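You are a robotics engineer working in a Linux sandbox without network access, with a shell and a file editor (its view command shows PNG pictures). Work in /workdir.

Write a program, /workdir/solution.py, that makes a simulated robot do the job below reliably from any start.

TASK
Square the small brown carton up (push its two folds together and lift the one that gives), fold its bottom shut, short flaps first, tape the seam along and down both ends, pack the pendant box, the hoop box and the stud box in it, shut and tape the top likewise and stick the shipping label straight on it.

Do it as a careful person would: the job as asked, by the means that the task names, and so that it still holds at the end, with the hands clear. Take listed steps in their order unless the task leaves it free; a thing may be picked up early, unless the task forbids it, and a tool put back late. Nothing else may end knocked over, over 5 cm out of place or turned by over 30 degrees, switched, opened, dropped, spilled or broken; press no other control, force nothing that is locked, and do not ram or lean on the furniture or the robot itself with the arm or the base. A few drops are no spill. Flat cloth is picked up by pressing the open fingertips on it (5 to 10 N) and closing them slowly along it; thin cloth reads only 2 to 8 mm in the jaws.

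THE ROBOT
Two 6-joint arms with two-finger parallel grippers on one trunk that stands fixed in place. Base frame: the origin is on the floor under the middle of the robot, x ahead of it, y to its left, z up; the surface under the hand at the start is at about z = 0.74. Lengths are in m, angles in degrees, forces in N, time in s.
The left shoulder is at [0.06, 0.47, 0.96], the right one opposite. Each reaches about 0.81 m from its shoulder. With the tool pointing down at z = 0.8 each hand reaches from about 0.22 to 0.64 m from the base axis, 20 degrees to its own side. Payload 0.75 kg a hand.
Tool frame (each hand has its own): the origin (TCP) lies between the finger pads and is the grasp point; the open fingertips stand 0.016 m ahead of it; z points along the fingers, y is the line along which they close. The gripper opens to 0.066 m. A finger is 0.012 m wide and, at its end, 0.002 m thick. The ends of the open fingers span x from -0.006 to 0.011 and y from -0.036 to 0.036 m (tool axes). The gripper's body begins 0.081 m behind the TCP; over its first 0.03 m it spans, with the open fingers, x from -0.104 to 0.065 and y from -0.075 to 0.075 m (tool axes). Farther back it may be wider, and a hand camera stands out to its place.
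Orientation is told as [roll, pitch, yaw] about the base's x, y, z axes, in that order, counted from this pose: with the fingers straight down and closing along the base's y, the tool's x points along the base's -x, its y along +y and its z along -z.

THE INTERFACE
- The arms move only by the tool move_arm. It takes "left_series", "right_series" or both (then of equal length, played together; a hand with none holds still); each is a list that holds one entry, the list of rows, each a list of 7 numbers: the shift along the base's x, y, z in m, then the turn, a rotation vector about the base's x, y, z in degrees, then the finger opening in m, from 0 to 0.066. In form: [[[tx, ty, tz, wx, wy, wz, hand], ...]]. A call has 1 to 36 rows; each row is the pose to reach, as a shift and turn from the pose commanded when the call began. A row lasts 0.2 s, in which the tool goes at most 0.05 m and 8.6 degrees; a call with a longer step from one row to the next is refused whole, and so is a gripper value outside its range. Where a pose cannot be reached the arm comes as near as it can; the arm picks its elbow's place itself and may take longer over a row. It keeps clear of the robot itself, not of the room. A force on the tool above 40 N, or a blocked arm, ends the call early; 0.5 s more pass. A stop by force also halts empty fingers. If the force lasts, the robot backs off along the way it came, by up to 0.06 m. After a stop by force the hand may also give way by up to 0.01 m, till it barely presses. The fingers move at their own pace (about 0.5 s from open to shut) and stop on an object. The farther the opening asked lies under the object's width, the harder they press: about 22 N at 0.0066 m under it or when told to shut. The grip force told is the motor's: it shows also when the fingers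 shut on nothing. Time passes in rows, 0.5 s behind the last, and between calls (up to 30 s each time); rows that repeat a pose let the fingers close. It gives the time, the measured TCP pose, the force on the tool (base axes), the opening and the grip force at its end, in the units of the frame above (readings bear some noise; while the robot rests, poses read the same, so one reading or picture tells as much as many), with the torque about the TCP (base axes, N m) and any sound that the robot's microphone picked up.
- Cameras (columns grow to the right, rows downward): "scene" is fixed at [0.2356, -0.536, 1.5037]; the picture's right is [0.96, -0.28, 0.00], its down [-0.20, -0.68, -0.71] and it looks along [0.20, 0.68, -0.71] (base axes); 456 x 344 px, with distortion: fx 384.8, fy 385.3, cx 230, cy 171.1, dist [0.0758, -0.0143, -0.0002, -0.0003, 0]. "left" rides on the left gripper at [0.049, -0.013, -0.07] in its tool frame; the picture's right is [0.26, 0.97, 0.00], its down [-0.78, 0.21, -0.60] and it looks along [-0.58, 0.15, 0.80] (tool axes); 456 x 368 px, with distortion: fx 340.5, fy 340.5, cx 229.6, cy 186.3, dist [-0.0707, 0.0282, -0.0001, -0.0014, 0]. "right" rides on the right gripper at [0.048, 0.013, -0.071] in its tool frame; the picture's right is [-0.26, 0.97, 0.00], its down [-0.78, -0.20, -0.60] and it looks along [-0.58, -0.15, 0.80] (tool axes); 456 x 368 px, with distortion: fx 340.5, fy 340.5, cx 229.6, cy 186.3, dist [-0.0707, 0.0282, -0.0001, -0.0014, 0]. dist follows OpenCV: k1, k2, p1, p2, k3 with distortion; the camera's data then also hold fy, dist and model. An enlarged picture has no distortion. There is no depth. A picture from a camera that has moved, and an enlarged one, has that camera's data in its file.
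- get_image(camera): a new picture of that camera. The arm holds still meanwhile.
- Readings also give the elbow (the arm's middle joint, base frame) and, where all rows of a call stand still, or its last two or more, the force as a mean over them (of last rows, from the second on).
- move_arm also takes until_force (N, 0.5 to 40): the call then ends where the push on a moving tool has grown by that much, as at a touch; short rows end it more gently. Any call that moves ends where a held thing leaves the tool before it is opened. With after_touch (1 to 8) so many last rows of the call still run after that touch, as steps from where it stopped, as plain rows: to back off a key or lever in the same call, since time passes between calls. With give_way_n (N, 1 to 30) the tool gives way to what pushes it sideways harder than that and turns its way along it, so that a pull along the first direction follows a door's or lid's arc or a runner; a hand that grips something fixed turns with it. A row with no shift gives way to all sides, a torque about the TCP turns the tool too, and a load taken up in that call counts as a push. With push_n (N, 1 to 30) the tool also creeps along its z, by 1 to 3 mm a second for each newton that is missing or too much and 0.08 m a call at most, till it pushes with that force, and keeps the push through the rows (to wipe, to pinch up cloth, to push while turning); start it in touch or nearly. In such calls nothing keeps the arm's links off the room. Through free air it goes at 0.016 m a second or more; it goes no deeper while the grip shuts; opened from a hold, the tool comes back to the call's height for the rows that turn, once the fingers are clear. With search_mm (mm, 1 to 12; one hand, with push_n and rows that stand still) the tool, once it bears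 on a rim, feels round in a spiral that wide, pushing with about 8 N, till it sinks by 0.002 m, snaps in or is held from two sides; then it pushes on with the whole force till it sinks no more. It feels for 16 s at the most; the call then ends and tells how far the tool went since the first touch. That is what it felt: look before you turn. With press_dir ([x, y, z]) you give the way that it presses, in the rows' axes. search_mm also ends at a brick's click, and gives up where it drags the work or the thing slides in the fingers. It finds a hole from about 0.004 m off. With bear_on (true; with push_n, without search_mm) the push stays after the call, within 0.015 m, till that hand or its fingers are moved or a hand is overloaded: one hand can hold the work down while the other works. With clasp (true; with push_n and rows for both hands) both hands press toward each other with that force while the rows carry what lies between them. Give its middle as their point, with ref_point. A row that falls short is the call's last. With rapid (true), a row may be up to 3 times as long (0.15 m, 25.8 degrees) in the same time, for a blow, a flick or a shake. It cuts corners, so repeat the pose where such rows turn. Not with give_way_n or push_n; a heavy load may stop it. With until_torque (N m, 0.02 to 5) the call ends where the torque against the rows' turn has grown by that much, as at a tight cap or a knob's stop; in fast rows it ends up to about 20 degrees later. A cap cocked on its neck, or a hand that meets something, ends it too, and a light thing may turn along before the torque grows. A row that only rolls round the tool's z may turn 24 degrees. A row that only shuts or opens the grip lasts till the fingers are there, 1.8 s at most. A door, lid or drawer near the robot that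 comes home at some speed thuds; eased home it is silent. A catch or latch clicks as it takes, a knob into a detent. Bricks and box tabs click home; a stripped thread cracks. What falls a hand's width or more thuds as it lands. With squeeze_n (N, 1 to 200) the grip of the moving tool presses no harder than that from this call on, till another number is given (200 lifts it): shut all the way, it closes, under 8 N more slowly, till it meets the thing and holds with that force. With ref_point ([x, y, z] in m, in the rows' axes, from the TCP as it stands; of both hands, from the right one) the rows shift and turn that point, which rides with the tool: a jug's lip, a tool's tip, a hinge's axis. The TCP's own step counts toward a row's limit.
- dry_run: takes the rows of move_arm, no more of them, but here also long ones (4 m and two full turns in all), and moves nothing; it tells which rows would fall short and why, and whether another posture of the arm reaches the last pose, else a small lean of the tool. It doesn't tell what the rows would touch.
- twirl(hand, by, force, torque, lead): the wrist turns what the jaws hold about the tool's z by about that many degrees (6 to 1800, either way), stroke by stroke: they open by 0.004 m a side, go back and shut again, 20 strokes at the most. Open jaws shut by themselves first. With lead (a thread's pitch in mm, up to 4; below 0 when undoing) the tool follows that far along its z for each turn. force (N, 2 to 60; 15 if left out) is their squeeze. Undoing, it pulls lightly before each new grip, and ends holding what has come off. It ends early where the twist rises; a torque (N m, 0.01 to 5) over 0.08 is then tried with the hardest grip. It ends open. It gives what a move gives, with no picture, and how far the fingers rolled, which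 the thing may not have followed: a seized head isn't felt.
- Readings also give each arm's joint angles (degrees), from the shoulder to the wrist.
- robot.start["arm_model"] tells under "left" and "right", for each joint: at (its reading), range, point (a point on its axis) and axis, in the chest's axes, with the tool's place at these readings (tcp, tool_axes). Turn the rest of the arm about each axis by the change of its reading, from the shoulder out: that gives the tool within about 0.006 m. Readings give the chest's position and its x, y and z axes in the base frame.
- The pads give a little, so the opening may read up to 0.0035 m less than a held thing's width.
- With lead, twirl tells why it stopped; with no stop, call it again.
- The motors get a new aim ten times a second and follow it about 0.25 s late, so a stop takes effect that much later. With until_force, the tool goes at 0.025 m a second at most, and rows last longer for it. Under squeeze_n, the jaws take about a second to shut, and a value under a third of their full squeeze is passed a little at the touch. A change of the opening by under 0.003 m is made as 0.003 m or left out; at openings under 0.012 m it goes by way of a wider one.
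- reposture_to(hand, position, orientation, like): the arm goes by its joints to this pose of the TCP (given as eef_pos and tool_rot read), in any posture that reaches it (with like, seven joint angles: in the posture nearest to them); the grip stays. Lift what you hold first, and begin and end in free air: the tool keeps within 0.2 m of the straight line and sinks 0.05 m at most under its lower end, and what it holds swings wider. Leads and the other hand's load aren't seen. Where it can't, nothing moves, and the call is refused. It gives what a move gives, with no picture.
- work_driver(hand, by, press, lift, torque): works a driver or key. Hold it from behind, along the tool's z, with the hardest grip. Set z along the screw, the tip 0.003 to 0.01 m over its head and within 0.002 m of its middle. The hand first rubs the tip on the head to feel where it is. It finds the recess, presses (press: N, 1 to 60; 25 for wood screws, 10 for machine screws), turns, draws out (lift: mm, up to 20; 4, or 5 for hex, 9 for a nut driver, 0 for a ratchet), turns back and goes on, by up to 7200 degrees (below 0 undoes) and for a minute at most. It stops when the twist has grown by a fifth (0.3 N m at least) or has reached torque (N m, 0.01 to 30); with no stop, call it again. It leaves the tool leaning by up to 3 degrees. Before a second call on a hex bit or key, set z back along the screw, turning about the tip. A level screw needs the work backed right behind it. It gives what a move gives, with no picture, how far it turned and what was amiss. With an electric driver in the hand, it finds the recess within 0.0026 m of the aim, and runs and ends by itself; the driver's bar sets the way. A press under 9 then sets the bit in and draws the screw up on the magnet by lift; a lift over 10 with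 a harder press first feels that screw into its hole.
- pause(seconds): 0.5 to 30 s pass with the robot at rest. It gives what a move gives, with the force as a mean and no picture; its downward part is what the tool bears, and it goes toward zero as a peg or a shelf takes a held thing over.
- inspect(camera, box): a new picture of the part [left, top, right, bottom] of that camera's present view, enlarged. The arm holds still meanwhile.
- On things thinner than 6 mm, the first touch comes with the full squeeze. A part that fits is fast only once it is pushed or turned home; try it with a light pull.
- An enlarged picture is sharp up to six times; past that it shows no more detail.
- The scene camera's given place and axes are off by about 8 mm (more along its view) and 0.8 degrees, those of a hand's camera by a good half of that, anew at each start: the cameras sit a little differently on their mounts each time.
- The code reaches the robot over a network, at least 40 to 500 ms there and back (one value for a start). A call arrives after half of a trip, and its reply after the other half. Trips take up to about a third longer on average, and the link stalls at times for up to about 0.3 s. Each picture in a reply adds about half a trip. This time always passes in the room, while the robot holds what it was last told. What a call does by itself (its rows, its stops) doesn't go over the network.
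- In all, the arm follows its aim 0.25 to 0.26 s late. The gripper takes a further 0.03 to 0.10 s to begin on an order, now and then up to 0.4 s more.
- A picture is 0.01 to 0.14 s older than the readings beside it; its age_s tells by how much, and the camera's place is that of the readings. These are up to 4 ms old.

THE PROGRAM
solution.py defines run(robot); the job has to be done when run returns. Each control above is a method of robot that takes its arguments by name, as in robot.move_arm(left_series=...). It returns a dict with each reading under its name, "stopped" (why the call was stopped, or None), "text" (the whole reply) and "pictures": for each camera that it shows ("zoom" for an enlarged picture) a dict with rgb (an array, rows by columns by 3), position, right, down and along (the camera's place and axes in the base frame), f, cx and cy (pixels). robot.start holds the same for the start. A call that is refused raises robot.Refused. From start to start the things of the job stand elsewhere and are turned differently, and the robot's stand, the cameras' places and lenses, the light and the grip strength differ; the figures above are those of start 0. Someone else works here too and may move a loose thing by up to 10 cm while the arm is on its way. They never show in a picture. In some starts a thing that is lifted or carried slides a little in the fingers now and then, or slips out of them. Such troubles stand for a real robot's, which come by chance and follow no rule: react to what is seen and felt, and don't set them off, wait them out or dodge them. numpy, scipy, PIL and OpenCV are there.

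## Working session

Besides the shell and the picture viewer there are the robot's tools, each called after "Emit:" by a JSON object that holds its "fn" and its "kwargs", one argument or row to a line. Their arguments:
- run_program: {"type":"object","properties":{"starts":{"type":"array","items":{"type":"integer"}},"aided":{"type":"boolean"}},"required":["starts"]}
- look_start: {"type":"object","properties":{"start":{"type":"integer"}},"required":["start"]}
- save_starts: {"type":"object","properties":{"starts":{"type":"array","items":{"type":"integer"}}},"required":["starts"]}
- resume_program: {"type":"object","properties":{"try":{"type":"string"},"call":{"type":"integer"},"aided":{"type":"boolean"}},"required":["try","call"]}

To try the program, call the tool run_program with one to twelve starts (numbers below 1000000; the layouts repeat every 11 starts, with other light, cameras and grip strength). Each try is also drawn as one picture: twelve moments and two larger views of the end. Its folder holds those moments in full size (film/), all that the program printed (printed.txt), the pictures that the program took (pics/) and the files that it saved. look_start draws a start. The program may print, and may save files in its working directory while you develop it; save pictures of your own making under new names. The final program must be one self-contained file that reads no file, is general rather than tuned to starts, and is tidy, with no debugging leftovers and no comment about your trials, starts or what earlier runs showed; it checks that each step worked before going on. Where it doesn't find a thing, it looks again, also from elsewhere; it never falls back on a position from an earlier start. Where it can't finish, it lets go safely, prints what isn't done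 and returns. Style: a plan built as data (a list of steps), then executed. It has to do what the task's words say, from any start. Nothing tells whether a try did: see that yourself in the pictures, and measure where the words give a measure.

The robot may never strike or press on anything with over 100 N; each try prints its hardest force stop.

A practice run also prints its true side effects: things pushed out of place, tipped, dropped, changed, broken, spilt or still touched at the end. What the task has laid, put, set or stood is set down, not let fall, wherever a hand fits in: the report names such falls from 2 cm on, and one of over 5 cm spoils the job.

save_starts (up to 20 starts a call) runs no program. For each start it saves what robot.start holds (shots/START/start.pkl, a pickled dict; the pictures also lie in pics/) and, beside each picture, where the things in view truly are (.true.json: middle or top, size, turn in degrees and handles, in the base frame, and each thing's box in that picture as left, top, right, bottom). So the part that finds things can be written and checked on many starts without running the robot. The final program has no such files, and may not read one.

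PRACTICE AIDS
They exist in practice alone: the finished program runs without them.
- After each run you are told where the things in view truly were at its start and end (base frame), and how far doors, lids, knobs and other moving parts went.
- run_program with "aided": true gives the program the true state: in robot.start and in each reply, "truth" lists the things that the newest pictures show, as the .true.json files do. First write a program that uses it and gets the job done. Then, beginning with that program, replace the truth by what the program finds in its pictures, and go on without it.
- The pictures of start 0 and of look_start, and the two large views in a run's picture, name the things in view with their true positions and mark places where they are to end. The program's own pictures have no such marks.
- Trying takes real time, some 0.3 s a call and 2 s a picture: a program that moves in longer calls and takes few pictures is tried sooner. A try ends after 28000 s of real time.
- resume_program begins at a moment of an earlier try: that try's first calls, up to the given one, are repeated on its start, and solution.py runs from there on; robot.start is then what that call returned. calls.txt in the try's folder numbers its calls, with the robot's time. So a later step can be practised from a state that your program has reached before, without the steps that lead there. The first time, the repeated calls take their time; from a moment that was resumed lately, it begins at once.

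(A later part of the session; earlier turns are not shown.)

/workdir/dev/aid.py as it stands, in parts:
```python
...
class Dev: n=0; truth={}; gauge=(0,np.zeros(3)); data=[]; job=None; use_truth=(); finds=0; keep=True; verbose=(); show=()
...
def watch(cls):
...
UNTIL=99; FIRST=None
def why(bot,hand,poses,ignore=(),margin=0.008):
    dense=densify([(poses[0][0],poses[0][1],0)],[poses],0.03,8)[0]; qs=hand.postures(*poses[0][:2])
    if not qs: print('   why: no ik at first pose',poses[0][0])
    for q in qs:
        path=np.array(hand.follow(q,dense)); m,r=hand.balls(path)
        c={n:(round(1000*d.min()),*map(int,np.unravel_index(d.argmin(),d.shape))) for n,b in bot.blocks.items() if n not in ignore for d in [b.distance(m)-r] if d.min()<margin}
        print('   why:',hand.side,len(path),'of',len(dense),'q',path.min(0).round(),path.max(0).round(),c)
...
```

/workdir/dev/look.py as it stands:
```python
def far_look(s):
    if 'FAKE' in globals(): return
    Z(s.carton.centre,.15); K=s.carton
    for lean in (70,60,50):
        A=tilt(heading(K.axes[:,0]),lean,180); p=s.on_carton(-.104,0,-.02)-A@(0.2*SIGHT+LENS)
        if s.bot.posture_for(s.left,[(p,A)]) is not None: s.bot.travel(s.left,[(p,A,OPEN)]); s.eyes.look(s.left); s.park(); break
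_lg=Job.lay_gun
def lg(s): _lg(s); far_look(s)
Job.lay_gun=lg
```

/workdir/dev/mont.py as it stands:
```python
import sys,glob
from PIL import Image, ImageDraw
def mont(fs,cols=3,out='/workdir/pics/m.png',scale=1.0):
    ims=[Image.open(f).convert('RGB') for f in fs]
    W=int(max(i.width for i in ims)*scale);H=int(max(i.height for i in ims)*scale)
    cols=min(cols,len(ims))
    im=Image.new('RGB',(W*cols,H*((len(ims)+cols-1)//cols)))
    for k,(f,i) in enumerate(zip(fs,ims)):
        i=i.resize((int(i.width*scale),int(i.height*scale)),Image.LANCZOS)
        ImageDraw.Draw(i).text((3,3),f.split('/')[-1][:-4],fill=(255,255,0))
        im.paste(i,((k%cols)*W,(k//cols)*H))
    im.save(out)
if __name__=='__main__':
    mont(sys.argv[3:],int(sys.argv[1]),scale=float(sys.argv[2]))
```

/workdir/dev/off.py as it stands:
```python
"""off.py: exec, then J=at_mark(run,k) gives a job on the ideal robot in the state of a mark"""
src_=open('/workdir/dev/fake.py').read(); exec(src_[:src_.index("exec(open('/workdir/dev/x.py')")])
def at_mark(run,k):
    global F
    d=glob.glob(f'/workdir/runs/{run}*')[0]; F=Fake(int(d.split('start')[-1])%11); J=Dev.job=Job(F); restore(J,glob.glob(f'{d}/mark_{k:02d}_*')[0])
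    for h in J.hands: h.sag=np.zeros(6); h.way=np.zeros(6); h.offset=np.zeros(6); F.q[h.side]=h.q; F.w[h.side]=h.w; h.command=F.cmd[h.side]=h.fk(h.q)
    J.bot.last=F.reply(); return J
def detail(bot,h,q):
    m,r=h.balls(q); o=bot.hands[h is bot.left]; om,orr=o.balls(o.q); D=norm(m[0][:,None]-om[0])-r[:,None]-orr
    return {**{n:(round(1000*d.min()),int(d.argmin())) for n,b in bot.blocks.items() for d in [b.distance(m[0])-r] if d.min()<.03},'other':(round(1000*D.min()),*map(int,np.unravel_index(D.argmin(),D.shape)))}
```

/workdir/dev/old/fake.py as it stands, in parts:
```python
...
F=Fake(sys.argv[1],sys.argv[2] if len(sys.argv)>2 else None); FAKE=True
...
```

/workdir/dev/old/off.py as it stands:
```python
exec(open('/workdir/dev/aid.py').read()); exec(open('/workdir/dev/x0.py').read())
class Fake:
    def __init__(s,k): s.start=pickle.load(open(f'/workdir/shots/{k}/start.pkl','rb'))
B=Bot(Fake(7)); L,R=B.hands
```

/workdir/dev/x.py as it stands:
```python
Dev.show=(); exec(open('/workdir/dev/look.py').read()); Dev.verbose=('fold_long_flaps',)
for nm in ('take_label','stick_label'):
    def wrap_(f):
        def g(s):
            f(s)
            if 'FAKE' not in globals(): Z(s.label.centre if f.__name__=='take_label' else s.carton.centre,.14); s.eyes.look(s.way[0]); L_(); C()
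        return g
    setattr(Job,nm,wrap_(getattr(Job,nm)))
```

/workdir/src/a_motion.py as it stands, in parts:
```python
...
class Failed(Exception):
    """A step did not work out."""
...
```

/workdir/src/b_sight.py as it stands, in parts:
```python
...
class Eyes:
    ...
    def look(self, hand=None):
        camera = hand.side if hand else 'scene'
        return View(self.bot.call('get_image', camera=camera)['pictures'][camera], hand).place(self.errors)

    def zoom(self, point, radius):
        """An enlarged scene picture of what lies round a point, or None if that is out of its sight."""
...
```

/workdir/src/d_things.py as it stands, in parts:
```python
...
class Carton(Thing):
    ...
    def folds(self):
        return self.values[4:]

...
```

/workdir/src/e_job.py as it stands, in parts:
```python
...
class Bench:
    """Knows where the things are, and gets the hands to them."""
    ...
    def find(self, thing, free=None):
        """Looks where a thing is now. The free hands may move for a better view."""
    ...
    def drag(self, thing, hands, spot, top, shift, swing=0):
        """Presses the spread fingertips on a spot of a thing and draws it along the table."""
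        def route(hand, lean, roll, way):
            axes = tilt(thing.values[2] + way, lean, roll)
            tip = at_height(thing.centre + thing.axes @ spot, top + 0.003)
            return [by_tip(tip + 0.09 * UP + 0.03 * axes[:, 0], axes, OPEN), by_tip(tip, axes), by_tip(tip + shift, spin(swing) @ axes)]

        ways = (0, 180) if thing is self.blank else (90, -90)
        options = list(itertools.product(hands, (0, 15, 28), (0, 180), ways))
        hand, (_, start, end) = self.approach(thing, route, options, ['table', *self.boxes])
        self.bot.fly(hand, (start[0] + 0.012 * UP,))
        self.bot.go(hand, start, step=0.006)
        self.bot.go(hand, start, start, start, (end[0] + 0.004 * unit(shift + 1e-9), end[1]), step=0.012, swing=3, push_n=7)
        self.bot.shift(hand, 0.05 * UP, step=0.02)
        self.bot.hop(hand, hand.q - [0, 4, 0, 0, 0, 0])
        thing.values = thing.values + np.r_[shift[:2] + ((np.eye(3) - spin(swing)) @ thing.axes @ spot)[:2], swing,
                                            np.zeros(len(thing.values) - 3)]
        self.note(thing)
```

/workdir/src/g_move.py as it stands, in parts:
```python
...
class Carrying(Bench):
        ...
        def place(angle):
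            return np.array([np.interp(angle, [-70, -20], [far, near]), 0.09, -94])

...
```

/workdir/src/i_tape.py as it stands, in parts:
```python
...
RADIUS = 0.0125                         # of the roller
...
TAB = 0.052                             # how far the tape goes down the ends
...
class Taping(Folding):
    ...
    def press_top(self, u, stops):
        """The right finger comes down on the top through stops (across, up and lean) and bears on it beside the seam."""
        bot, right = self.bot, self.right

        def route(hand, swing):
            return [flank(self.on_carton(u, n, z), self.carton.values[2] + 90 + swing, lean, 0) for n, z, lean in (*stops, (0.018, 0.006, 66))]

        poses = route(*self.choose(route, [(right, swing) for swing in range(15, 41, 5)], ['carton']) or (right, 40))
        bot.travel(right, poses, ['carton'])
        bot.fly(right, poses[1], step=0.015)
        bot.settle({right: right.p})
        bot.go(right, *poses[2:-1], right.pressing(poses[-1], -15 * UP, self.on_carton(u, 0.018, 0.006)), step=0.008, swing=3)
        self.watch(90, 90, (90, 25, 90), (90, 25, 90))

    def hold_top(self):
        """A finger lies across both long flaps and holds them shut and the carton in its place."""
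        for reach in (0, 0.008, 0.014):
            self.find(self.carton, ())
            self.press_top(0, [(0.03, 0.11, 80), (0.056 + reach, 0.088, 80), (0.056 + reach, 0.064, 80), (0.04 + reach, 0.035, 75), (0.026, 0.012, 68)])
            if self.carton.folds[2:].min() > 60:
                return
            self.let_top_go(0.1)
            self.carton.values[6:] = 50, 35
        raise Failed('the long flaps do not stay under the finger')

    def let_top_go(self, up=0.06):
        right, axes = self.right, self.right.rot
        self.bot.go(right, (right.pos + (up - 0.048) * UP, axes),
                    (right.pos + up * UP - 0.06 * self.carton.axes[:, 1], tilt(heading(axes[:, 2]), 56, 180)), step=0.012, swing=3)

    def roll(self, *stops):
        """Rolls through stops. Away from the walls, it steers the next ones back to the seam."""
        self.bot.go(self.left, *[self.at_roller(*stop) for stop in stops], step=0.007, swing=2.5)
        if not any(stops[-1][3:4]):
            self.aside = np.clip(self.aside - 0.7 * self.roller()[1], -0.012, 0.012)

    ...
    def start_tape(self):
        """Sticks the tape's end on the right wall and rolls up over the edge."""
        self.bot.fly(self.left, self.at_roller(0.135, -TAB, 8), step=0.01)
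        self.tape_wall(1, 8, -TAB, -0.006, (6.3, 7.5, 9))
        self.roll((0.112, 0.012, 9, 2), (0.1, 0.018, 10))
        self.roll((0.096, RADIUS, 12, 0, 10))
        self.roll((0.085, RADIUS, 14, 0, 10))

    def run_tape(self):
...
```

```bash
cd /workdir; python3 - <<'E'
s=open('src/i_tape.py').read()
a=s.index("    def hold_top(self):"); b=s.index("    def let_top_go(self")
s=s[:a]+'''    def hold_top(self):
        """A finger lies across both long flaps and holds them shut and the carton in its place."""
        for reach in (0, 0.006, 0.01):
            self.find(self.carton, ())
            poses = self.press_top(0, [(0.035, 0.1, 66), (0.053 + reach, 0.085, 63), (0.053 + reach, 0.06, 63),
                                       (0.034 + reach, 0.04, 68), (0.024, 0.02, 70), (0.02, 0.012, 68)])
            if self.carton.folds[2:].min() > 60:
                return
            self.bot.go(self.right, *poses[-2::-1], step=0.012, swing=3)
            self.carton.values[6:] = 50, 35
        raise Failed('the long flaps do not stay under the finger')

'''+s[b:]
s=s.replace("        self.watch(90, 90, (90, 25, 90), (90, 25, 90))\n","        self.watch(90, 90, (90, 25, 90), (90, 25, 90))\n        return poses\n")
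s=s.replace("def let_top_go(self, up=0.06)","def let_top_go(self)").replace("(up - 0.048) * UP","0.012 * UP").replace("right.pos + up * UP","right.pos + 0.06 * UP")
s=s.replace("range(15, 41, 5)","range(10, 41, 5)")
open('src/i_tape.py','w').write(s)
E
cat > /tmp/t.py <<'E'
exec(open('/workdir/dev/off.py').read())
ch=Bench.choose
def c(s,r,o,*a):
    x=ch(s,r,o,*a); print('chosen',x and x[1:])
    for oo in o[:3]: why(s.bot,oo[0],r(*oo),['carton'])
    K=s.carton
    for p in r(*x): print(((p[0]+p[1]@[-.095,0,-.118]-K.centre)@K.axes).round(3),end=' ')
    return x
Bench.choose=c
for run,k in (('090',29),('082',12)):
    J=at_mark(run,k); B=J.bot; R=J.right
    t=time.time(); F.low={}; n=F.calls
    try: J.hold_top()
    except Failed as e: print(e)
    print(F.calls-n,'%.1f'%(time.time()-t),F.low)
E
ls runs/08[0-4]*/mark* | cut -c1-30 | tr '\n' ' '; python3 /tmp/t.py 2>&1 | tail -30
```

```text
runs/080_start16/mark_09_480.6 runs/080_start16/mark_10_493.5 runs/080_start16/mark_11_512.8 runs/081_start16/mark_10_494.0 runs/081_start16/mark_11_513.5 runs/081_start16/mark_12_530.2 runs/081_start16/mark_13_581.2 runs/081_start16/mark_14_600.6 runs/082_start16/mark_10_494.4 runs/082_start16/mark_11_513.9 runs/082_start16/mark_12_530.8 runs/082_start16/mark_13_556.5 runs/082_start16/mark_14_588.1 runs/082_start16/mark_15_613.5 runs/083_start16/mark_14_572.3 runs/084_start16/mark_14_586.4 runs/084_start16/mark_15_611.3 chosen (20,)
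   why: right 1 of 7 q [ 74.  66.  25. -66.  77. -95.] [ 74.  66.  25. -66.  77. -95.] {}
   why: right 1 of 7 q [ 74.  66.  25. 114. -77.  85.] [ 74.  66.  25. 114. -77.  85.] {}
   why: right 7 of 7 q [ 71.  58.  39. -76.  66. -92.] [ 75.  66.  45. -64.  69. -76.] {}
   why: right 7 of 7 q [ 71.  58.  39. 104. -69.  88.] [ 75.  66.  45. 116. -66. 104.] {}
   why: right 7 of 7 q [ 70.  53.  49. -80.  59. -90.] [ 74.  61.  54. -66.  62. -72.] {}
   why: right 7 of 7 q [ 70.  53.  49. 100. -62.  90.] [ 74.  61.  54. 114. -59. 108.] {}
[ 0.054 -0.114  0.073] [ 0.055 -0.097  0.067] [ 0.055 -0.097  0.042] [ 0.054 -0.114  0.008] [ 0.053 -0.123 -0.018] [ 0.054 -0.128 -0.02 ] [ 0.054 -0.131 -0.021] 7 1.3 {('press_top:100', 'arms 9-19'): np.float64(0.003991426431628968)}
chosen (15,)
   why: no ik at first pose [0.419 0.096 1.015]
   why: right 7 of 7 q [  70.   54.   30.  -74.   66. -105.] [ 74.  57.  47. -60.  71. -83.] {}
   why: right 7 of 7 q [ 70.  54.  30. 106. -71.  75.] [ 74.  57.  47. 120. -66.  97.] {}
   why: right 7 of 7 q [  69.   48.   43.  -77.   60. -102.] [ 73.  53.  56. -61.  63. -80.] {}
   why: right 7 of 7 q [ 69.  48.  43. 103. -63.  78.] [ 73.  53.  56. 119. -60. 100.] {}
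[ 0.041 -0.118  0.073] [ 0.041 -0.101  0.067] [ 0.041 -0.101  0.042] [ 0.041 -0.118  0.008] [ 0.04  -0.127 -0.018] [ 0.041 -0.132 -0.02 ] [ 0.041 -0.135 -0.021] 6 0.1 {('press_top:99', 'arms 14-7'): np.float64(-0.01577728239197863), ('press_top:100', 'arms 14-7'): np.float64(-0.03428087937803717), ('press_top:101', 'arms 14-7'): np.float64(-0.028874473266527288), ('press_top:102', 'arms 14-7'): np.float64(-0.03412989765767163)}
```

Emit:
{"fn": "resume_program", "kwargs": {
  "try": "090_start16",
  "call": 743,
  "aided": true
}}

```text
start 16: the program ran to its end; ended at 1100 s after 60 calls; force stops 0; side effects: tape gun is still touched; picture: runs/093_start16/film.png
truly, at the start (base frame, m): pendant box middle [0.284, -0.09, 0.757], turned -120.0 degrees; small brown carton inside top [0.28, 0.275, 0.818], turned -90.0 degrees; hoop box middle [0.411, -0.108, 0.757], turned -144.0 degrees; stud box middle [0.503, 0.13, 0.757], turned 129.0 degrees; shipping label middle [0.513, -0.05, 0.815], turned -90.0 degrees; small brown carton left top flap middle [0.4, 0.3, 0.748], turned to 0.0 degrees (shut 90.0, open 0.0); small brown carton front top flap middle [0.404, 0.275, 0.742], turned to 0.0 degrees (shut 90.0, open 0.0); small brown carton left wall middle [0.32, 0.3, 0.748], turned to 2.0 degrees (shut 90.0, open 0.0); small brown carton left bottom flap middle [0.24, 0.3, 0.748], turned to 0.0 degrees (shut 90.0, open 0.0); small brown carton back top flap middle [0.404, 0.125, 0.751], turned to 0.0 degrees (shut 90.0, open 0.0); red tape gun middle [0.354, 0.504, 0.769], turned 10.0 degrees; small brown carton back wall middle [0.32, 0.125, 0.751], turned to 178.0 degrees (shut 90.0, open 0.0); small brown carton right top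 flap middle [0.4, 0.1, 0.744], turned to -0.0 degrees (shut 90.0, open 0.0); small brown carton right wall middle [0.32, 0.1, 0.744], turned to 2.0 degrees (shut 90.0, open 0.0); small brown carton back bottom flap middle [0.236, 0.125, 0.751], turned to 0.0 degrees (shut 90.0, open 0.0); leaflet middle [0.689, 0.28, 0.873], turned -90.0 degrees
truly, at the end (base frame, m): small brown carton middle [0.569, 0.379, 0.787], turned -106.0 degrees; shipping label middle [0.513, -0.05, 0.815], turned -90.0 degrees; small brown carton back top flap middle [0.458, 0.41, 0.834], turned to 88.8 degrees (shut 90.0, open 0.0); red tape gun middle [0.437, 0.329, 0.892], turned -103.0 degrees; small brown carton right top flap middle [0.478, 0.338, 0.829], turned to 89.6 degrees (shut 90.0, open 0.0); small brown carton front top flap middle [0.533, 0.389, 0.834], turned to 88.6 degrees (shut 90.0, open 0.0); small brown carton back wall middle [0.421, 0.42, 0.787], turned to 90.2 degrees (shut 90.0, open 0.0); small brown carton right wall middle [0.468, 0.301, 0.787], turned to 89.8 degrees (shut 90.0, open 0.0); label feeder middle [0.551, -0.05, 0.777], turned -90.0 degrees; leaflet middle [0.692, 0.28, 0.873], turned -91.0 degrees; black fan pendant middle [0.455, -0.315, 0.77], turned -90.0 degrees; gold fan pendant middle [0.491, -0.315, 0.77], turned -90.0 degrees; copper fan pendant middle [0.527, -0.315, 0.77], turned -90.0 degrees; black fan pendant middle [0.563, -0.315, 0.77], turned -90.0 degrees; gold fan pendant middle [0.599, -0.315, 0.77], turned -90.0 degrees
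truly, parts that move: small brown carton left top flap turns from 90 (shut) to 0 (open) degrees: 0 at the start, 0 to 90 on the way, 89.6 at the end; small brown carton front top flap turns from 90 (shut) to 0 (open) degrees: 0 at the start, 0 to 90.3 on the way, 88.6 at the end; small brown carton left wall turns from 90 (shut) to 0 (open) degrees: 2 at the start, 2 to 2 on the way, 2 at the end; small brown carton left bottom flap turns from 90 (shut) to 0 (open) degrees: 0 at the start, 0 to 0 on the way, 0 at the end; small brown carton back top flap turns from 90 (shut) to 0 (open) degrees: 0 at the start, 0 to 90 on the way, 88.8 at the end; small brown carton back wall turns from 90 (shut) to 0 (open) degrees: 178 at the start, 90.2 to 178 on the way, 90.2 at the end; small brown carton right top flap turns from 90 (shut) to 0 (open) degrees: -0 at the start, -0 to 90 on the way, 89.6 at the end; small brown carton right wall turns from 90 (shut) to 0 (open) degrees: 2 at the start, 2 to 89.8 on the way, 89.8 at the end
resumed 090_start16/mark_29_10 0.06
  f52 carton s q0.72 [0.39  0.103] [-103, 91, 88, 88, 49, 35] err [1, 0, 0, 0, 1, 1, 0, 1] 0s
  f53 carton s q0.53 [0.39  0.102] [-103, 91, 90, 90, 90, 92] err [1, 0, 0, 1, 0, 0, 1, 1] 0s
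  fold 2: 90 true 89
  fold 3: 25 true 90
  f54 carton sr q0.56 [0.39  0.103] [-103, 91, 89, 88, 51, 32] err [1, 1, 0, 0, 2, 1, 0, -16] 1s
  f55 carton s q0.62 [0.389 0.102] [-103, 91, 90, 90, 90, 89] err [0, 0, 0, 1, 0, 0, 1, -1] 0s
  fold 2: 90 true 89
  fold 3: 90 true 90
== 30 ('hold_top',) done: call 767 t 1036
   # 770 heard: rip
   # 771 heard: snap, rip
   # 774 heard: rip
== 31 ('start_tape',) done: call 775 t 1049
  f56 carton s q0.25 NOT FOUND [0.389 0.102] [-103, 91, 90, 90, 90, 90] err [-57, -163, 6, 1, 0, 0, 2, 1] 0s
  fold 2: 42 true 88
  fold 3: 88 true 89
== 32 ('run_tape',) done: call 789 t 1073
   # 792 heard: snap
STOP ('end_tape',) Failed('the tape does not stick to the wall') i_tape.py:159 i_tape.py:139
  c [0.497 0.395 0.787] yaw -106 phi 90 bt:89 ft:89 lt:90 rt:90
```

```bash
cd /workdir; ls runs/093*/film runs/093*/pics | grep png | tr '\n' ' '; D=runs/093_start16; python3 dev/mont.py 4 1.0 $(ls $D/film/*.png | tail -6) $(ls $D/pics/*.png | tail -2)
```

```text
00_998s.png 01_998s.png 02_1000s.png 03_1000s.png 04_1000s.png 05_1055s.png 06_1055s.png 07_1100s.png 08_1100s.png 09_1100s.png 10_1100s.png 11_1100s.png 815_scene.png 816_zoom.png 827_zoom.png 829_zoom.png 830_right.png 837_zoom.png 860_zoom.png 875_scene.png 
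```

View /workdir/pics/m.png

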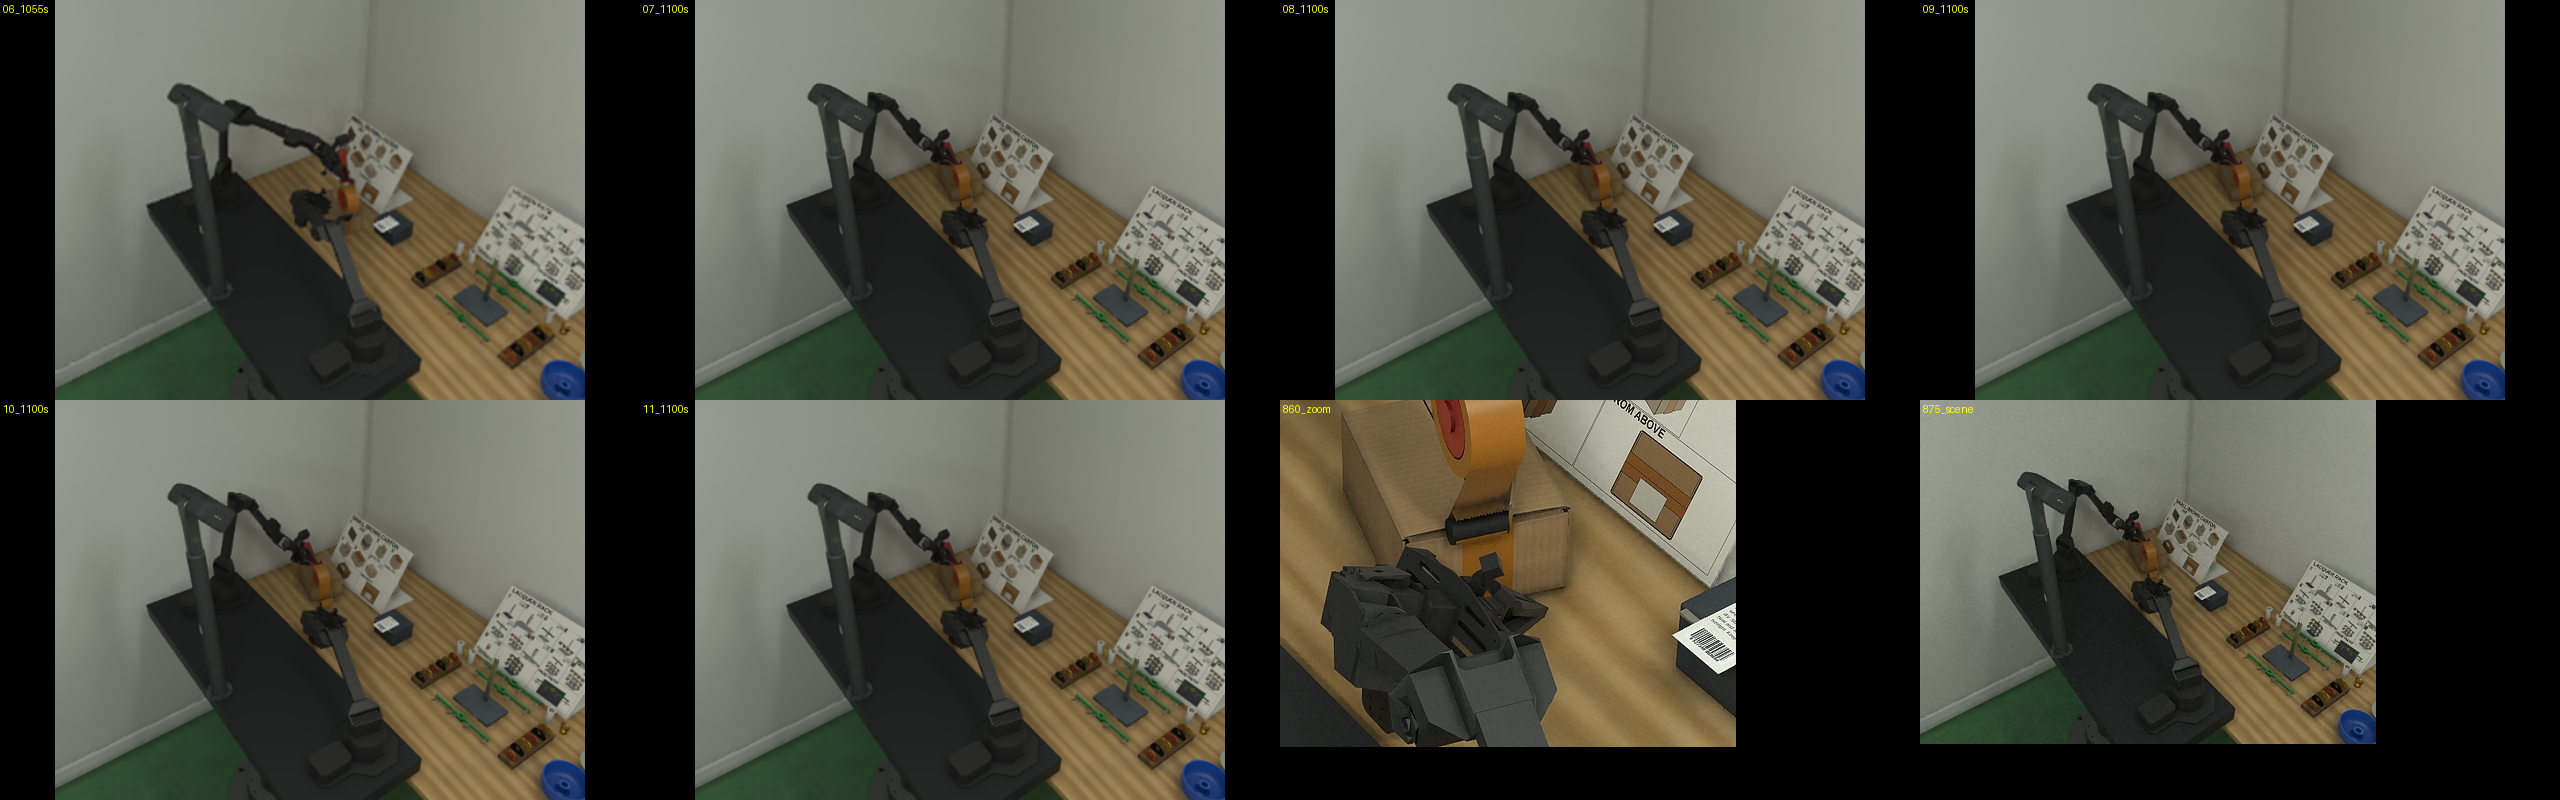

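```bash
cd /workdir; cat > dev/x.py <<'E'
Dev.show=('roll',); Dev.verbose=('roll',); UNTIL=32
E
sed -i 's/    if names&set(Dev.verbose) and not names&{.touch.,.feel.,.settle.,.travel.} and/    if names\&set(Dev.verbose) and not names\&{"touch","feel","settle","travel"} and/' dev/aid.py; grep -n "Dev.verbose) and not" dev/aid.py | cut -c1-100; grep -h "roller" runs/084*/printed.txt runs/082*/printed.txt | cut -c1-170 | head -40
```

```text
86:    if names&set(Dev.verbose) and not names&{"touch","feel","settle","travel"} and 'FAKE' not in 
   419 [-0.095  0.    58.   ] F [ 0. -1.  3.] roller [-91   0  12] err [-4  8 -7] [1 2 2] th 59 age 0
   421 [-0.128 -0.012 63.   ] F [ 1. -1.  0.] roller [-130   -9  -14] err [-1  8 -4] [0 1 2] th 61 age 0
   424 [-0.087 -0.028 63.   ] F [ 9.  7. -7.] roller [-112    0  -46] err [ 9  5 10] [ 1 -5  0] th 55 age 0
   426 [-0.087 -0.043 63.   ] F [2. 6. 1.] roller [-113    0  -62] err [10  3 10] [ 0 -5  0] th 55 age 0
   428 [-0.087 -0.043 50.   ] F [  2.   5. -10.] roller [-113   -3  -53] err [12  4  7] [ 1 -5  0] th 43 age 0
   430 [-0.087 -0.043 38.   ] F [  3.   4. -10.] roller [-117   -2  -49] err [12  3  5] [ 1 -5  0] th 31 age 0
   sight grip [-0.076 -0.026 -0.005] tau 50 roller [132  11  -1] err [  0 -18  -2] [-4  0  0] th 8 age 0
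   sight grip [-0.078 -0.026  0.001] tau 55 roller [132  11  -1] err [-4  3 -4] [0 1 1] th 8 age 0
   375 [ 0.116 -0.042  8.     5.5  ] F [ -8.  12. -10.] roller [120   5 -36] err [-24   4   1] [ 0  8 -1] th 6 age 0
   379 [ 0.116 -0.004  8.     5.5  ] F [-7. 15. -9.] roller [113  -4   5] err [-21   4   1] [ 0  7 -1] th 4 age 0
   383 [ 0.1    0.018 10.   ] F [  8. -15.   2.] roller [105 -13  22] err [-6  4 -1] [0 2 1] th 12 age 0
   387 [ 0.096  0.012 12.     0.    10.   ] F [  6. -11.   5.] roller [ 98 -12  12] err [-6  3 -2] [0 2 1] th 13 age 0
   391 [ 0.085  0.012 14.     0.    10.   ] F [  5. -10.   6.] roller [86 -6 12] err [-5  3 -2] [0 1 1] th 13 age 0
   397 [ 0.04   0.012 18.     0.    10.   ] F [ 5. -9.  5.] roller [40 -4 12] err [-6  4 -3] [0 2 1] th 17 age 0
   401 [-0.01   0.012 24.     0.    10.   ] F [ 5. -8.  5.] roller [-16  -5  12] err [-5  4 -3] [1 1 1] th 20 age 0
   405 [-0.07   0.012 38.     0.    10.   ] F [ 5. -5.  4.] roller [-76  -4  12] err [-5  3 -3] [0 2 2] th 31 age 0
   419 [-0.1    0.012 58.     0.     6.   ] F [ 0. -1. -1.] roller [-116   -3   -5] err [-1  7 -3] [1 1 2] th 47 age 0
   423 [-0.12  -0.003 63.     2.     3.   ] F [ 0. -0. -0.] roller [-139    0  -17] err [-1  6 -4] [1 1 2] th 54 age 0
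   427 [-0.116 -0.012 63.    -2.     2.   ] F [ 1. -1.  0.] roller [-113  -15  -17] err [-2  7 -4] [0 1 2] th 61 age 0
   431 [-0.116 -0.045 63.    -5.     2.   ] F [ 0.  2. -1.] roller [-114  -11  -59] err [7 3 7] [ 0 -3  0] th 59 age 0
   435 [-0.116 -0.045 52.    -5.   ] F [  0.   4. -10.] roller [-112   -2  -48] err [8 1 6] [ 0 -4  0] th 53 age 0
   439 [-0.116 -0.045 38.    -5.   ] F [  2.   4. -10.] roller [-114   -2  -45] err [11  2  6] [ 1 -5 -1] th 40 age 0
```

Emit:
{"fn": "resume_program", "kwargs": {
  "try": "093_start16",
  "call": 767,
  "aided": true
}}

```text
start 16: the program ran to its end; ended at 1079 s after 41 calls; force stops 0; side effects: tape gun is still touched; picture: runs/094_start16/film.png
truly, at the start (base frame, m): pendant box middle [0.284, -0.09, 0.757], turned -120.0 degrees; small brown carton inside top [0.28, 0.275, 0.818], turned -90.0 degrees; hoop box middle [0.411, -0.108, 0.757], turned -144.0 degrees; stud box middle [0.503, 0.13, 0.757], turned 129.0 degrees; shipping label middle [0.513, -0.05, 0.815], turned -90.0 degrees; small brown carton left top flap middle [0.4, 0.3, 0.748], turned to 0.0 degrees (shut 90.0, open 0.0); small brown carton front top flap middle [0.404, 0.275, 0.742], turned to 0.0 degrees (shut 90.0, open 0.0); small brown carton left wall middle [0.32, 0.3, 0.748], turned to 2.0 degrees (shut 90.0, open 0.0); small brown carton left bottom flap middle [0.24, 0.3, 0.748], turned to 0.0 degrees (shut 90.0, open 0.0); small brown carton back top flap middle [0.404, 0.125, 0.751], turned to 0.0 degrees (shut 90.0, open 0.0); red tape gun middle [0.354, 0.504, 0.769], turned 10.0 degrees; small brown carton back wall middle [0.32, 0.125, 0.751], turned to 178.0 degrees (shut 90.0,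 open 0.0); small brown carton right top flap middle [0.4, 0.1, 0.744], turned to -0.0 degrees (shut 90.0, open 0.0); small brown carton right wall middle [0.32, 0.1, 0.744], turned to 2.0 degrees (shut 90.0, open 0.0); small brown carton back bottom flap middle [0.236, 0.125, 0.751], turned to 0.0 degrees (shut 90.0, open 0.0); leaflet middle [0.689, 0.28, 0.873], turned -90.0 degrees
truly, at the end (base frame, m): small brown carton middle [0.518, 0.245, 0.787], turned -108.0 degrees; shipping label middle [0.513, -0.05, 0.815], turned -90.0 degrees; red tape gun middle [0.411, 0.202, 0.986], turned -106.0 degrees; small brown carton right wall middle [0.414, 0.171, 0.787], turned to 89.8 degrees (shut 90.0, open 0.0); small brown carton right top flap middle [0.425, 0.208, 0.829], turned to 89.6 degrees (shut 90.0, open 0.0); small brown carton back top flap middle [0.408, 0.28, 0.834], turned to 88.5 degrees (shut 90.0, open 0.0); small brown carton front top flap middle [0.482, 0.257, 0.834], turned to 88.6 degrees (shut 90.0, open 0.0); label feeder middle [0.551, -0.05, 0.777], turned -90.0 degrees; small brown carton back wall middle [0.372, 0.292, 0.787], turned to 90.2 degrees (shut 90.0, open 0.0); leaflet middle [0.689, 0.28, 0.873], turned -90.0 degrees; black fan pendant middle [0.455, -0.315, 0.77], turned -90.0 degrees; gold fan pendant middle [0.491, -0.315, 0.77], turned -90.0 degrees; copper fan pendant middle [0.527, -0.315, 0.77], turned -90.0 degrees; black fan pendant middle [0.563, -0.315, 0.77], turned -90.0 degrees; gold fan pendant middle [0.599, -0.315, 0.77], turned -90.0 degrees
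truly, parts that move: small brown carton left top flap turns from 90 (shut) to 0 (open) degrees: 0 at the start, 0 to 90 on the way, 90 at the end; small brown carton front top flap turns from 90 (shut) to 0 (open) degrees: 0 at the start, 0 to 90.3 on the way, 88.6 at the end; small brown carton left wall turns from 90 (shut) to 0 (open) degrees: 2 at the start, 2 to 2 on the way, 2 at the end; small brown carton left bottom flap turns from 90 (shut) to 0 (open) degrees: 0 at the start, 0 to 0 on the way, 0 at the end; small brown carton back top flap turns from 90 (shut) to 0 (open) degrees: 0 at the start, 0 to 88.7 on the way, 88.5 at the end; small brown carton back wall turns from 90 (shut) to 0 (open) degrees: 178 at the start, 90.2 to 178 on the way, 90.2 at the end; small brown carton right top flap turns from 90 (shut) to 0 (open) degrees: -0 at the start, -0 to 90 on the way, 89.6 at the end; small brown carton right wall turns from 90 (shut) to 0 (open) degrees: 2 at the start, 2 to 89.8 on the way, 89.8 at the end
1 -1 -7] F [  6 -16  -4] w 0.0219 | c [0.389 0.102 0.787] yaw -103 phi 90 bt:89 ft:90 rt:90
   772 [ 0.13  -0.052  8.   ] F [  6. -16.  -4.] roller [132  -2 -55] err [-2  2 -4] [ 0  1 -1] th 8 age 0
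   # 773 heard: rip
 773 roll:125 l [ 0.373 -0.033  0.969] lag [ -9 -13   2] F [-6  9 -6] w 0.0234 | c [0.389 0.102 0.787] yaw -103 phi 90 bt:89 ft:90 rt:90
   775 [ 0.116 -0.052  8.     6.3  ] F [-6.  9. -6.] roller [117  10 -54] err [-25   2   2] [0 8 0] th 5 age 0
   # 776 heard: snap, rip
 776 roll:125 l [ 0.371 -0.034  1.011] lag [-11 -13  -3] F [-2 -5 -8] w 0.0234 | c [0.389 0.102 0.787] yaw -103 phi 90 bt:89 ft:90 rt:90
   778 [ 0.116 -0.006  8.     6.3  ] F [-2. -5. -8.] roller [117   5 -13] err [-25   5   2] [ 1  8 -1] th 4 age 0
 779 roll:125 l [0.37  0.003 1.04 ] lag [ 1 -1 -4] F [  6 -14  -2] w 0.0219 | c [0.389 0.102 0.787] yaw -103 phi 90 bt:89 ft:90 rt:90
   781 [ 0.1    0.018 10.   ] F [  6. -14.  -2.] roller [103  -2  15] err [-4  3 -1] [0 1 0] th 11 age 0
   # 782 heard: rip
 782 roll:125 l [0.361 0.009 1.031] lag [-6 -9 10] F [  5 -14   2] w 0.0219 | c [0.389 0.102 0.787] yaw -103 phi 90 bt:89 ft:90 lt:90 rt:90
   784 [ 0.096  0.012 12.     0.    10.   ] F [  5. -14.   2.] roller [109 -15   5] err [-7  2  0] [0 2 2] th 14 age 0
 785 roll:125 l [0.37 0.02 1.03] lag [-10 -12  10] F [  3 -13   1] w 0.0222 | c [0.389 0.102 0.787] yaw -103 phi 90 bt:89 ft:90 rt:90
   787 [ 0.085  0.012 14.     0.    10.   ] F [  3. -13.   1.] roller [108 -13   5] err [-14   4  -1] [0 4 1] th 17 age 0
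== 31 ('start_tape',) done: call 788 t 1053
 790 roll:125 l [0.39  0.077 1.029] lag [-4 -8  9] F [  4 -11   1] w 0.0222 | c [0.409 0.154 0.787] yaw -103 phi 90 bt:89 ft:89 rt:90
   792 [ 0.04   0.012 18.     0.    10.   ] F [  4. -11.   1.] roller [55 -1  5] err [-15   2  -2] [0 5 1] th 20 age 0
 793 roll:125 l [0.405 0.143 1.027] lag [-3 -7 10] F [  5 -10  -1] w 0.0222 | c [0.424 0.205 0.787] yaw -105 phi 90 bt:89 ft:89 rt:90
   795 [-0.01   0.012 24.     0.    10.   ] F [  5. -10.  -1.] roller [ 0 -3  5] err [-14   3  -3] [0 5 1] th 24 age 0
 796 roll:125 l [0.426 0.235 1.017] lag [-1 -5  8] F [ 7 -7 -1] w 0.0222 | c [0.445 0.264 0.787] yaw -109 phi 90 bt:89 ft:89 rt:90
   798 [-0.07   0.012 38.     0.    10.   ] F [ 7. -7. -1.] roller [-63  -3   5] err [-14   5  -5] [0 4 1] th 33 age 0
  f56 carton s q0.28 [0.437 0.124] [-91, 91, 90, 90, 90, 91] err [-8, -141, 18, 0, 0, 0, 2, 2] 0s
  fold 2: 40 true 88
  fold 3: 40 true 89
== 32 ('run_tape',) done: call 808 t 1078
```

```bash
cd /workdir; D=runs/094_start16; ls $D/pics | grep zoom.png | tr '\n' ' '; python3 - <<'E'
import cv2,glob,numpy as np
F=sorted(glob.glob('/workdir/runs/094_start16/pics/*zoom.png'))
ims=[cv2.imread(f) for f in F]
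ims=[cv2.resize(i[170:347,190:400],None,fx=2.2,fy=2.2,interpolation=cv2.INTER_CUBIC) for i in ims[1:7]]+[cv2.resize(cv2.imread('/workdir/runs/093_start16/pics/860_zoom.png')[60:237,110:320],None,fx=2.2,fy=2.2,interpolation=cv2.INTER_CUBIC)]
ims.append(np.zeros_like(ims[0]))
cv2.imwrite('/workdir/pics/m.png',np.vstack([np.hstack(ims[:4]),np.hstack(ims[4:8])]))
E
```

```text
844_zoom.png 847_zoom.png 850_zoom.png 853_zoom.png 856_zoom.png 859_zoom.png 864_zoom.png 867_zoom.png 870_zoom.png 879_zoom.png 
```

View /workdir/pics/m.png

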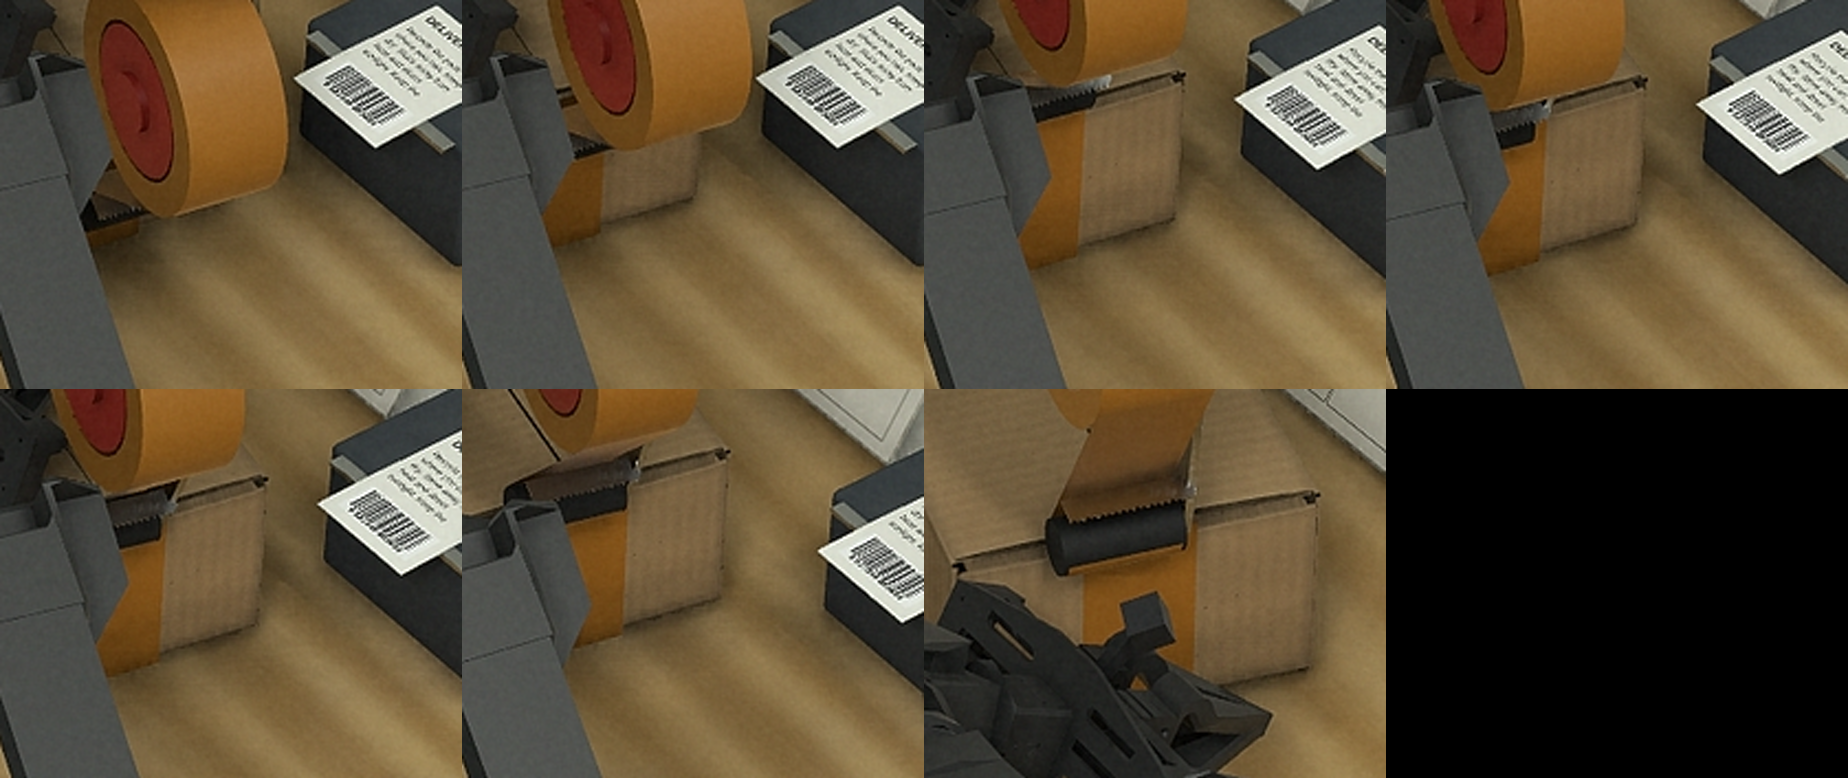

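```bash
cd /workdir; grep -h -E "heard|roller" runs/084*/printed.txt | cut -c1-120 | head -20; echo; grep -h -E "heard|roller" runs/082*/printed.txt | cut -c1-100 | sed -n 3,40p; echo; grep -h -E "heard" -A1 runs/057*/printed.txt | cut -c1-170 | tail -14
```

```text
   # 418 heard: rip
   419 [-0.095  0.    58.   ] F [ 0. -1.  3.] roller [-91   0  12] err [-4  8 -7] [1 2 2] th 59 age 0
   421 [-0.128 -0.012 63.   ] F [ 1. -1.  0.] roller [-130   -9  -14] err [-1  8 -4] [0 1 2] th 61 age 0
   # 423 heard: rip
   424 [-0.087 -0.028 63.   ] F [ 9.  7. -7.] roller [-112    0  -46] err [ 9  5 10] [ 1 -5  0] th 55 age 0
   426 [-0.087 -0.043 63.   ] F [2. 6. 1.] roller [-113    0  -62] err [10  3 10] [ 0 -5  0] th 55 age 0
   428 [-0.087 -0.043 50.   ] F [  2.   5. -10.] roller [-113   -3  -53] err [12  4  7] [ 1 -5  0] th 43 age 0
   # 429 heard: snap
   430 [-0.087 -0.043 38.   ] F [  3.   4. -10.] roller [-117   -2  -49] err [12  3  5] [ 1 -5  0] th 31 age 0

   # 373 heard: rip
   375 [ 0.116 -0.042  8.     5.5  ] F [ -8.  12. -10.] roller [120   5 -36] err [-24   4   1] [ 0  
   # 377 heard: rip
   379 [ 0.116 -0.004  8.     5.5  ] F [-7. 15. -9.] roller [113  -4   5] err [-21   4   1] [ 0  7 -
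   # 381 heard: rip
   383 [ 0.1    0.018 10.   ] F [  8. -15.   2.] roller [105 -13  22] err [-6  4 -1] [0 2 1] th 12 a
   387 [ 0.096  0.012 12.     0.    10.   ] F [  6. -11.   5.] roller [ 98 -12  12] err [-6  3 -2] [
   # 389 heard: rip
   391 [ 0.085  0.012 14.     0.    10.   ] F [  5. -10.   6.] roller [86 -6 12] err [-5  3 -2] [0 1
   # 395 heard: rip
   397 [ 0.04   0.012 18.     0.    10.   ] F [ 5. -9.  5.] roller [40 -4 12] err [-6  4 -3] [0 2 1]
   # 399 heard: rip, rip
   401 [-0.01   0.012 24.     0.    10.   ] F [ 5. -8.  5.] roller [-16  -5  12] err [-5  4 -3] [1 1
   # 403 heard: rip, rip
   405 [-0.07   0.012 38.     0.    10.   ] F [ 5. -5.  4.] roller [-76  -4  12] err [-5  3 -3] [0 2
   # 417 heard: rip
   419 [-0.1    0.012 58.     0.     6.   ] F [ 0. -1. -1.] roller [-116   -3   -5] err [-1  7 -3] [
   423 [-0.12  -0.003 63.     2.     3.   ] F [ 0. -0. -0.] roller [-139    0  -17] err [-1  6 -4] [
   427 [-0.116 -0.012 63.    -2.     2.   ] F [ 1. -1.  0.] roller [-113  -15  -17] err [-2  7 -4] [
   431 [-0.116 -0.045 63.    -5.     2.   ] F [ 0.  2. -1.] roller [-114  -11  -59] err [7 3 7] [ 0 
   435 [-0.116 -0.045 52.    -5.   ] F [  0.   4. -10.] roller [-112   -2  -48] err [8 1 6] [ 0 -4  
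   # 437 heard: snap
   439 [-0.116 -0.045 38.    -5.   ] F [  2.   4. -10.] roller [-114   -2  -45] err [11  2  6] [ 1 -

   # heard: rip
(-0.1, -0.014, 60) roller u -0.0835 n 0.0012 z 0.0113 G [-6.  4. -1.] l [0.437 0.341 1.027] lag [ 4 -3  8] F [-5 -2  3] w 0.0227
--
   # heard: rip
(-0.122, -0.008, 63) roller u -0.1200 n 0.0012 z -0.0056 G [-0.  2. -1.] l [0.444 0.371 1.019] lag [5 0 1] F [-4 -3 -2] w 0.0217
--
   # heard: rip
(-0.105, -0.03, 65) roller u -0.1165 n 0.0012 z -0.0344 G [ 2.  2. -0.] l [0.442 0.368 0.989] lag [ 6 10 -1] F [1 6 1] w 0.0220
--
   # heard: rip
(-0.095, -0.055, 65) roller u -0.1180 n 0.0014 z -0.0693 G [ 5.  1. -1.] l [0.442 0.362 0.963] lag [ 8 13 -2] F [2 7 0] w 0.0225
--
   # heard: snap
(-0.1, -0.055, 42) roller u -0.1188 n -0.0021 z -0.0598 G [ 5.  1. -1.] l [0.428 0.306 1.019] lag [6 7 3] F [ 1  4 -6] w 0.0227
```

```bash
cd /workdir; ls start0/pics; python3 - <<'E'
import cv2,glob
for f in sorted(glob.glob('/workdir/pics/*leaf*'))+sorted(glob.glob('/workdir/pics/*.png'))[:40]: print(f,end=' ')
E
```

```text
000_left.json
000_left.png
000_right.json
000_right.png
000_scene.json
000_scene.png
/workdir/pics/m.png /workdir/pics/m1.png 
```

```bash
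cd /workdir; python3 - <<'E'
import cv2,glob,numpy as np
out=[]
for f in glob.glob('/workdir/runs/0[0-6]*/pics/*zoom.png'):
    im=cv2.imread(f).astype(int); g=im.mean(2); w=((g>120)&(im.max(2)-im.min(2)<35)).mean()
    out.append((round(w,2),f))
out.sort(reverse=True); print(*out[:12],sep='\n')
E
```

```text
(np.float64(0.9), '/workdir/runs/043_start7/pics/011_zoom.png')
(np.float64(0.58), '/workdir/runs/043_start7/pics/008_zoom.png')
(np.float64(0.57), '/workdir/runs/002_start4/pics/003_zoom.png')
(np.float64(0.53), '/workdir/runs/002_start4/pics/005_zoom.png')
(np.float64(0.46), '/workdir/runs/002_start4/pics/004_zoom.png')
(np.float64(0.43), '/workdir/runs/002_start4/pics/002_zoom.png')
(np.float64(0.39), '/workdir/runs/043_start7/pics/005_zoom.png')
(np.float64(0.37), '/workdir/runs/002_start4/pics/001_zoom.png')
(np.float64(0.33), '/workdir/runs/043_start7/pics/012_zoom.png')
(np.float64(0.31), '/workdir/runs/069_start0/pics/009_zoom.png')
(np.float64(0.31), '/workdir/runs/059_start7/pics/383_zoom.png')
(np.float64(0.25), '/workdir/runs/069_start4/pics/012_zoom.png')
```

```bash
cd /workdir; python3 dev/mont.py 3 1.4 runs/002_start4/pics/003_zoom.png runs/002_start4/pics/005_zoom.png runs/002_start4/pics/004_zoom.png
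```

```text
(no output)
```

View /workdir/pics/m.png

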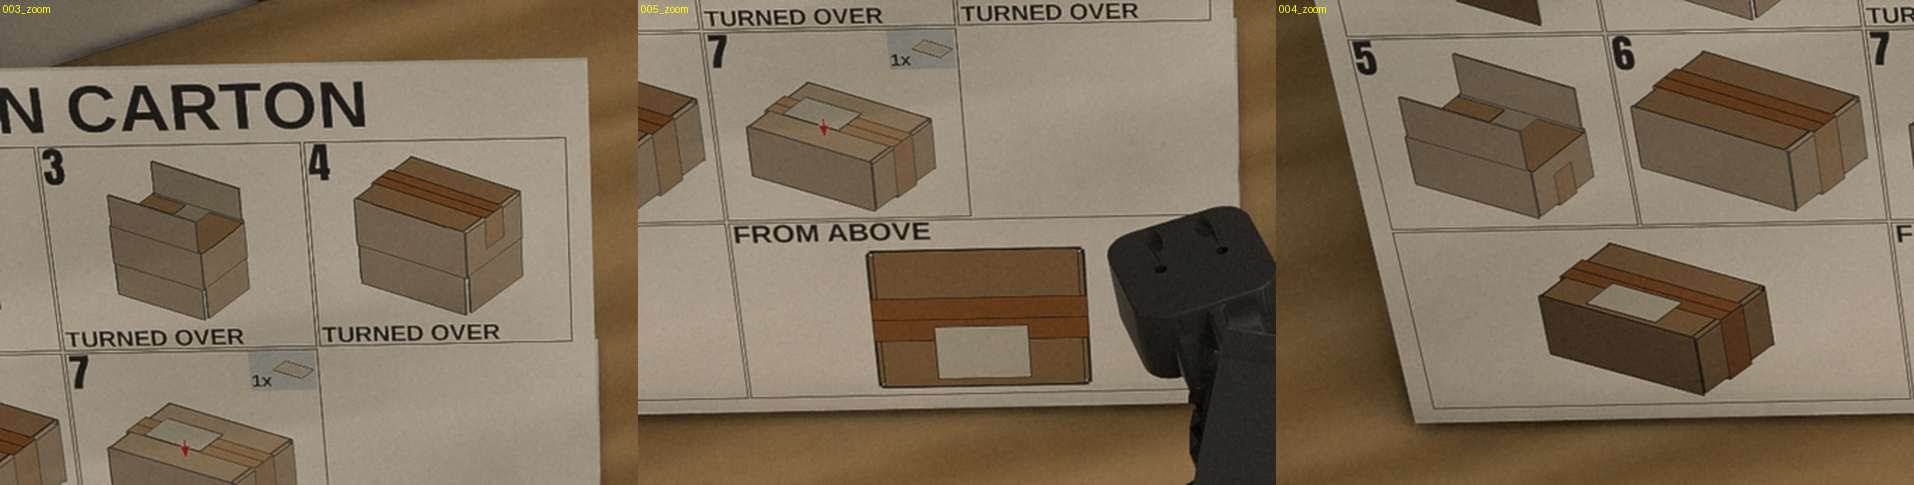

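```bash
cd /workdir; python3 - <<'E'
s=open('src/i_tape.py').read()
s=s.replace('''        self.roll((0.112, 0.012, 9, 2), (0.1, 0.018, 10))
        self.roll((0.096, RADIUS, 12, 0, 10))
        self.roll((0.085, RADIUS, 14, 0, 10))
''','''        self.roll((0.112, 0.012, 9, 2), (0.1, 0.022, 10), (0.083, 0.022, 12))
        self.roll((0.083, RADIUS, 12, 0, 10))
        self.roll((0.075, RADIUS, 14, 0, 10))
''')
open('src/i_tape.py','w').write(s)
E
cat > dev/x.py <<'E'
Dev.show=('roll',); Dev.verbose=(); UNTIL=34; TAB=.04
exec(open('/workdir/dev/look.py').read())
_e=Job.end_tape
def e_(s):
    global TAB; C(); TAB=.052; _e(s); C()
Job.end_tape=e_
E
```

```text
(no output)
```

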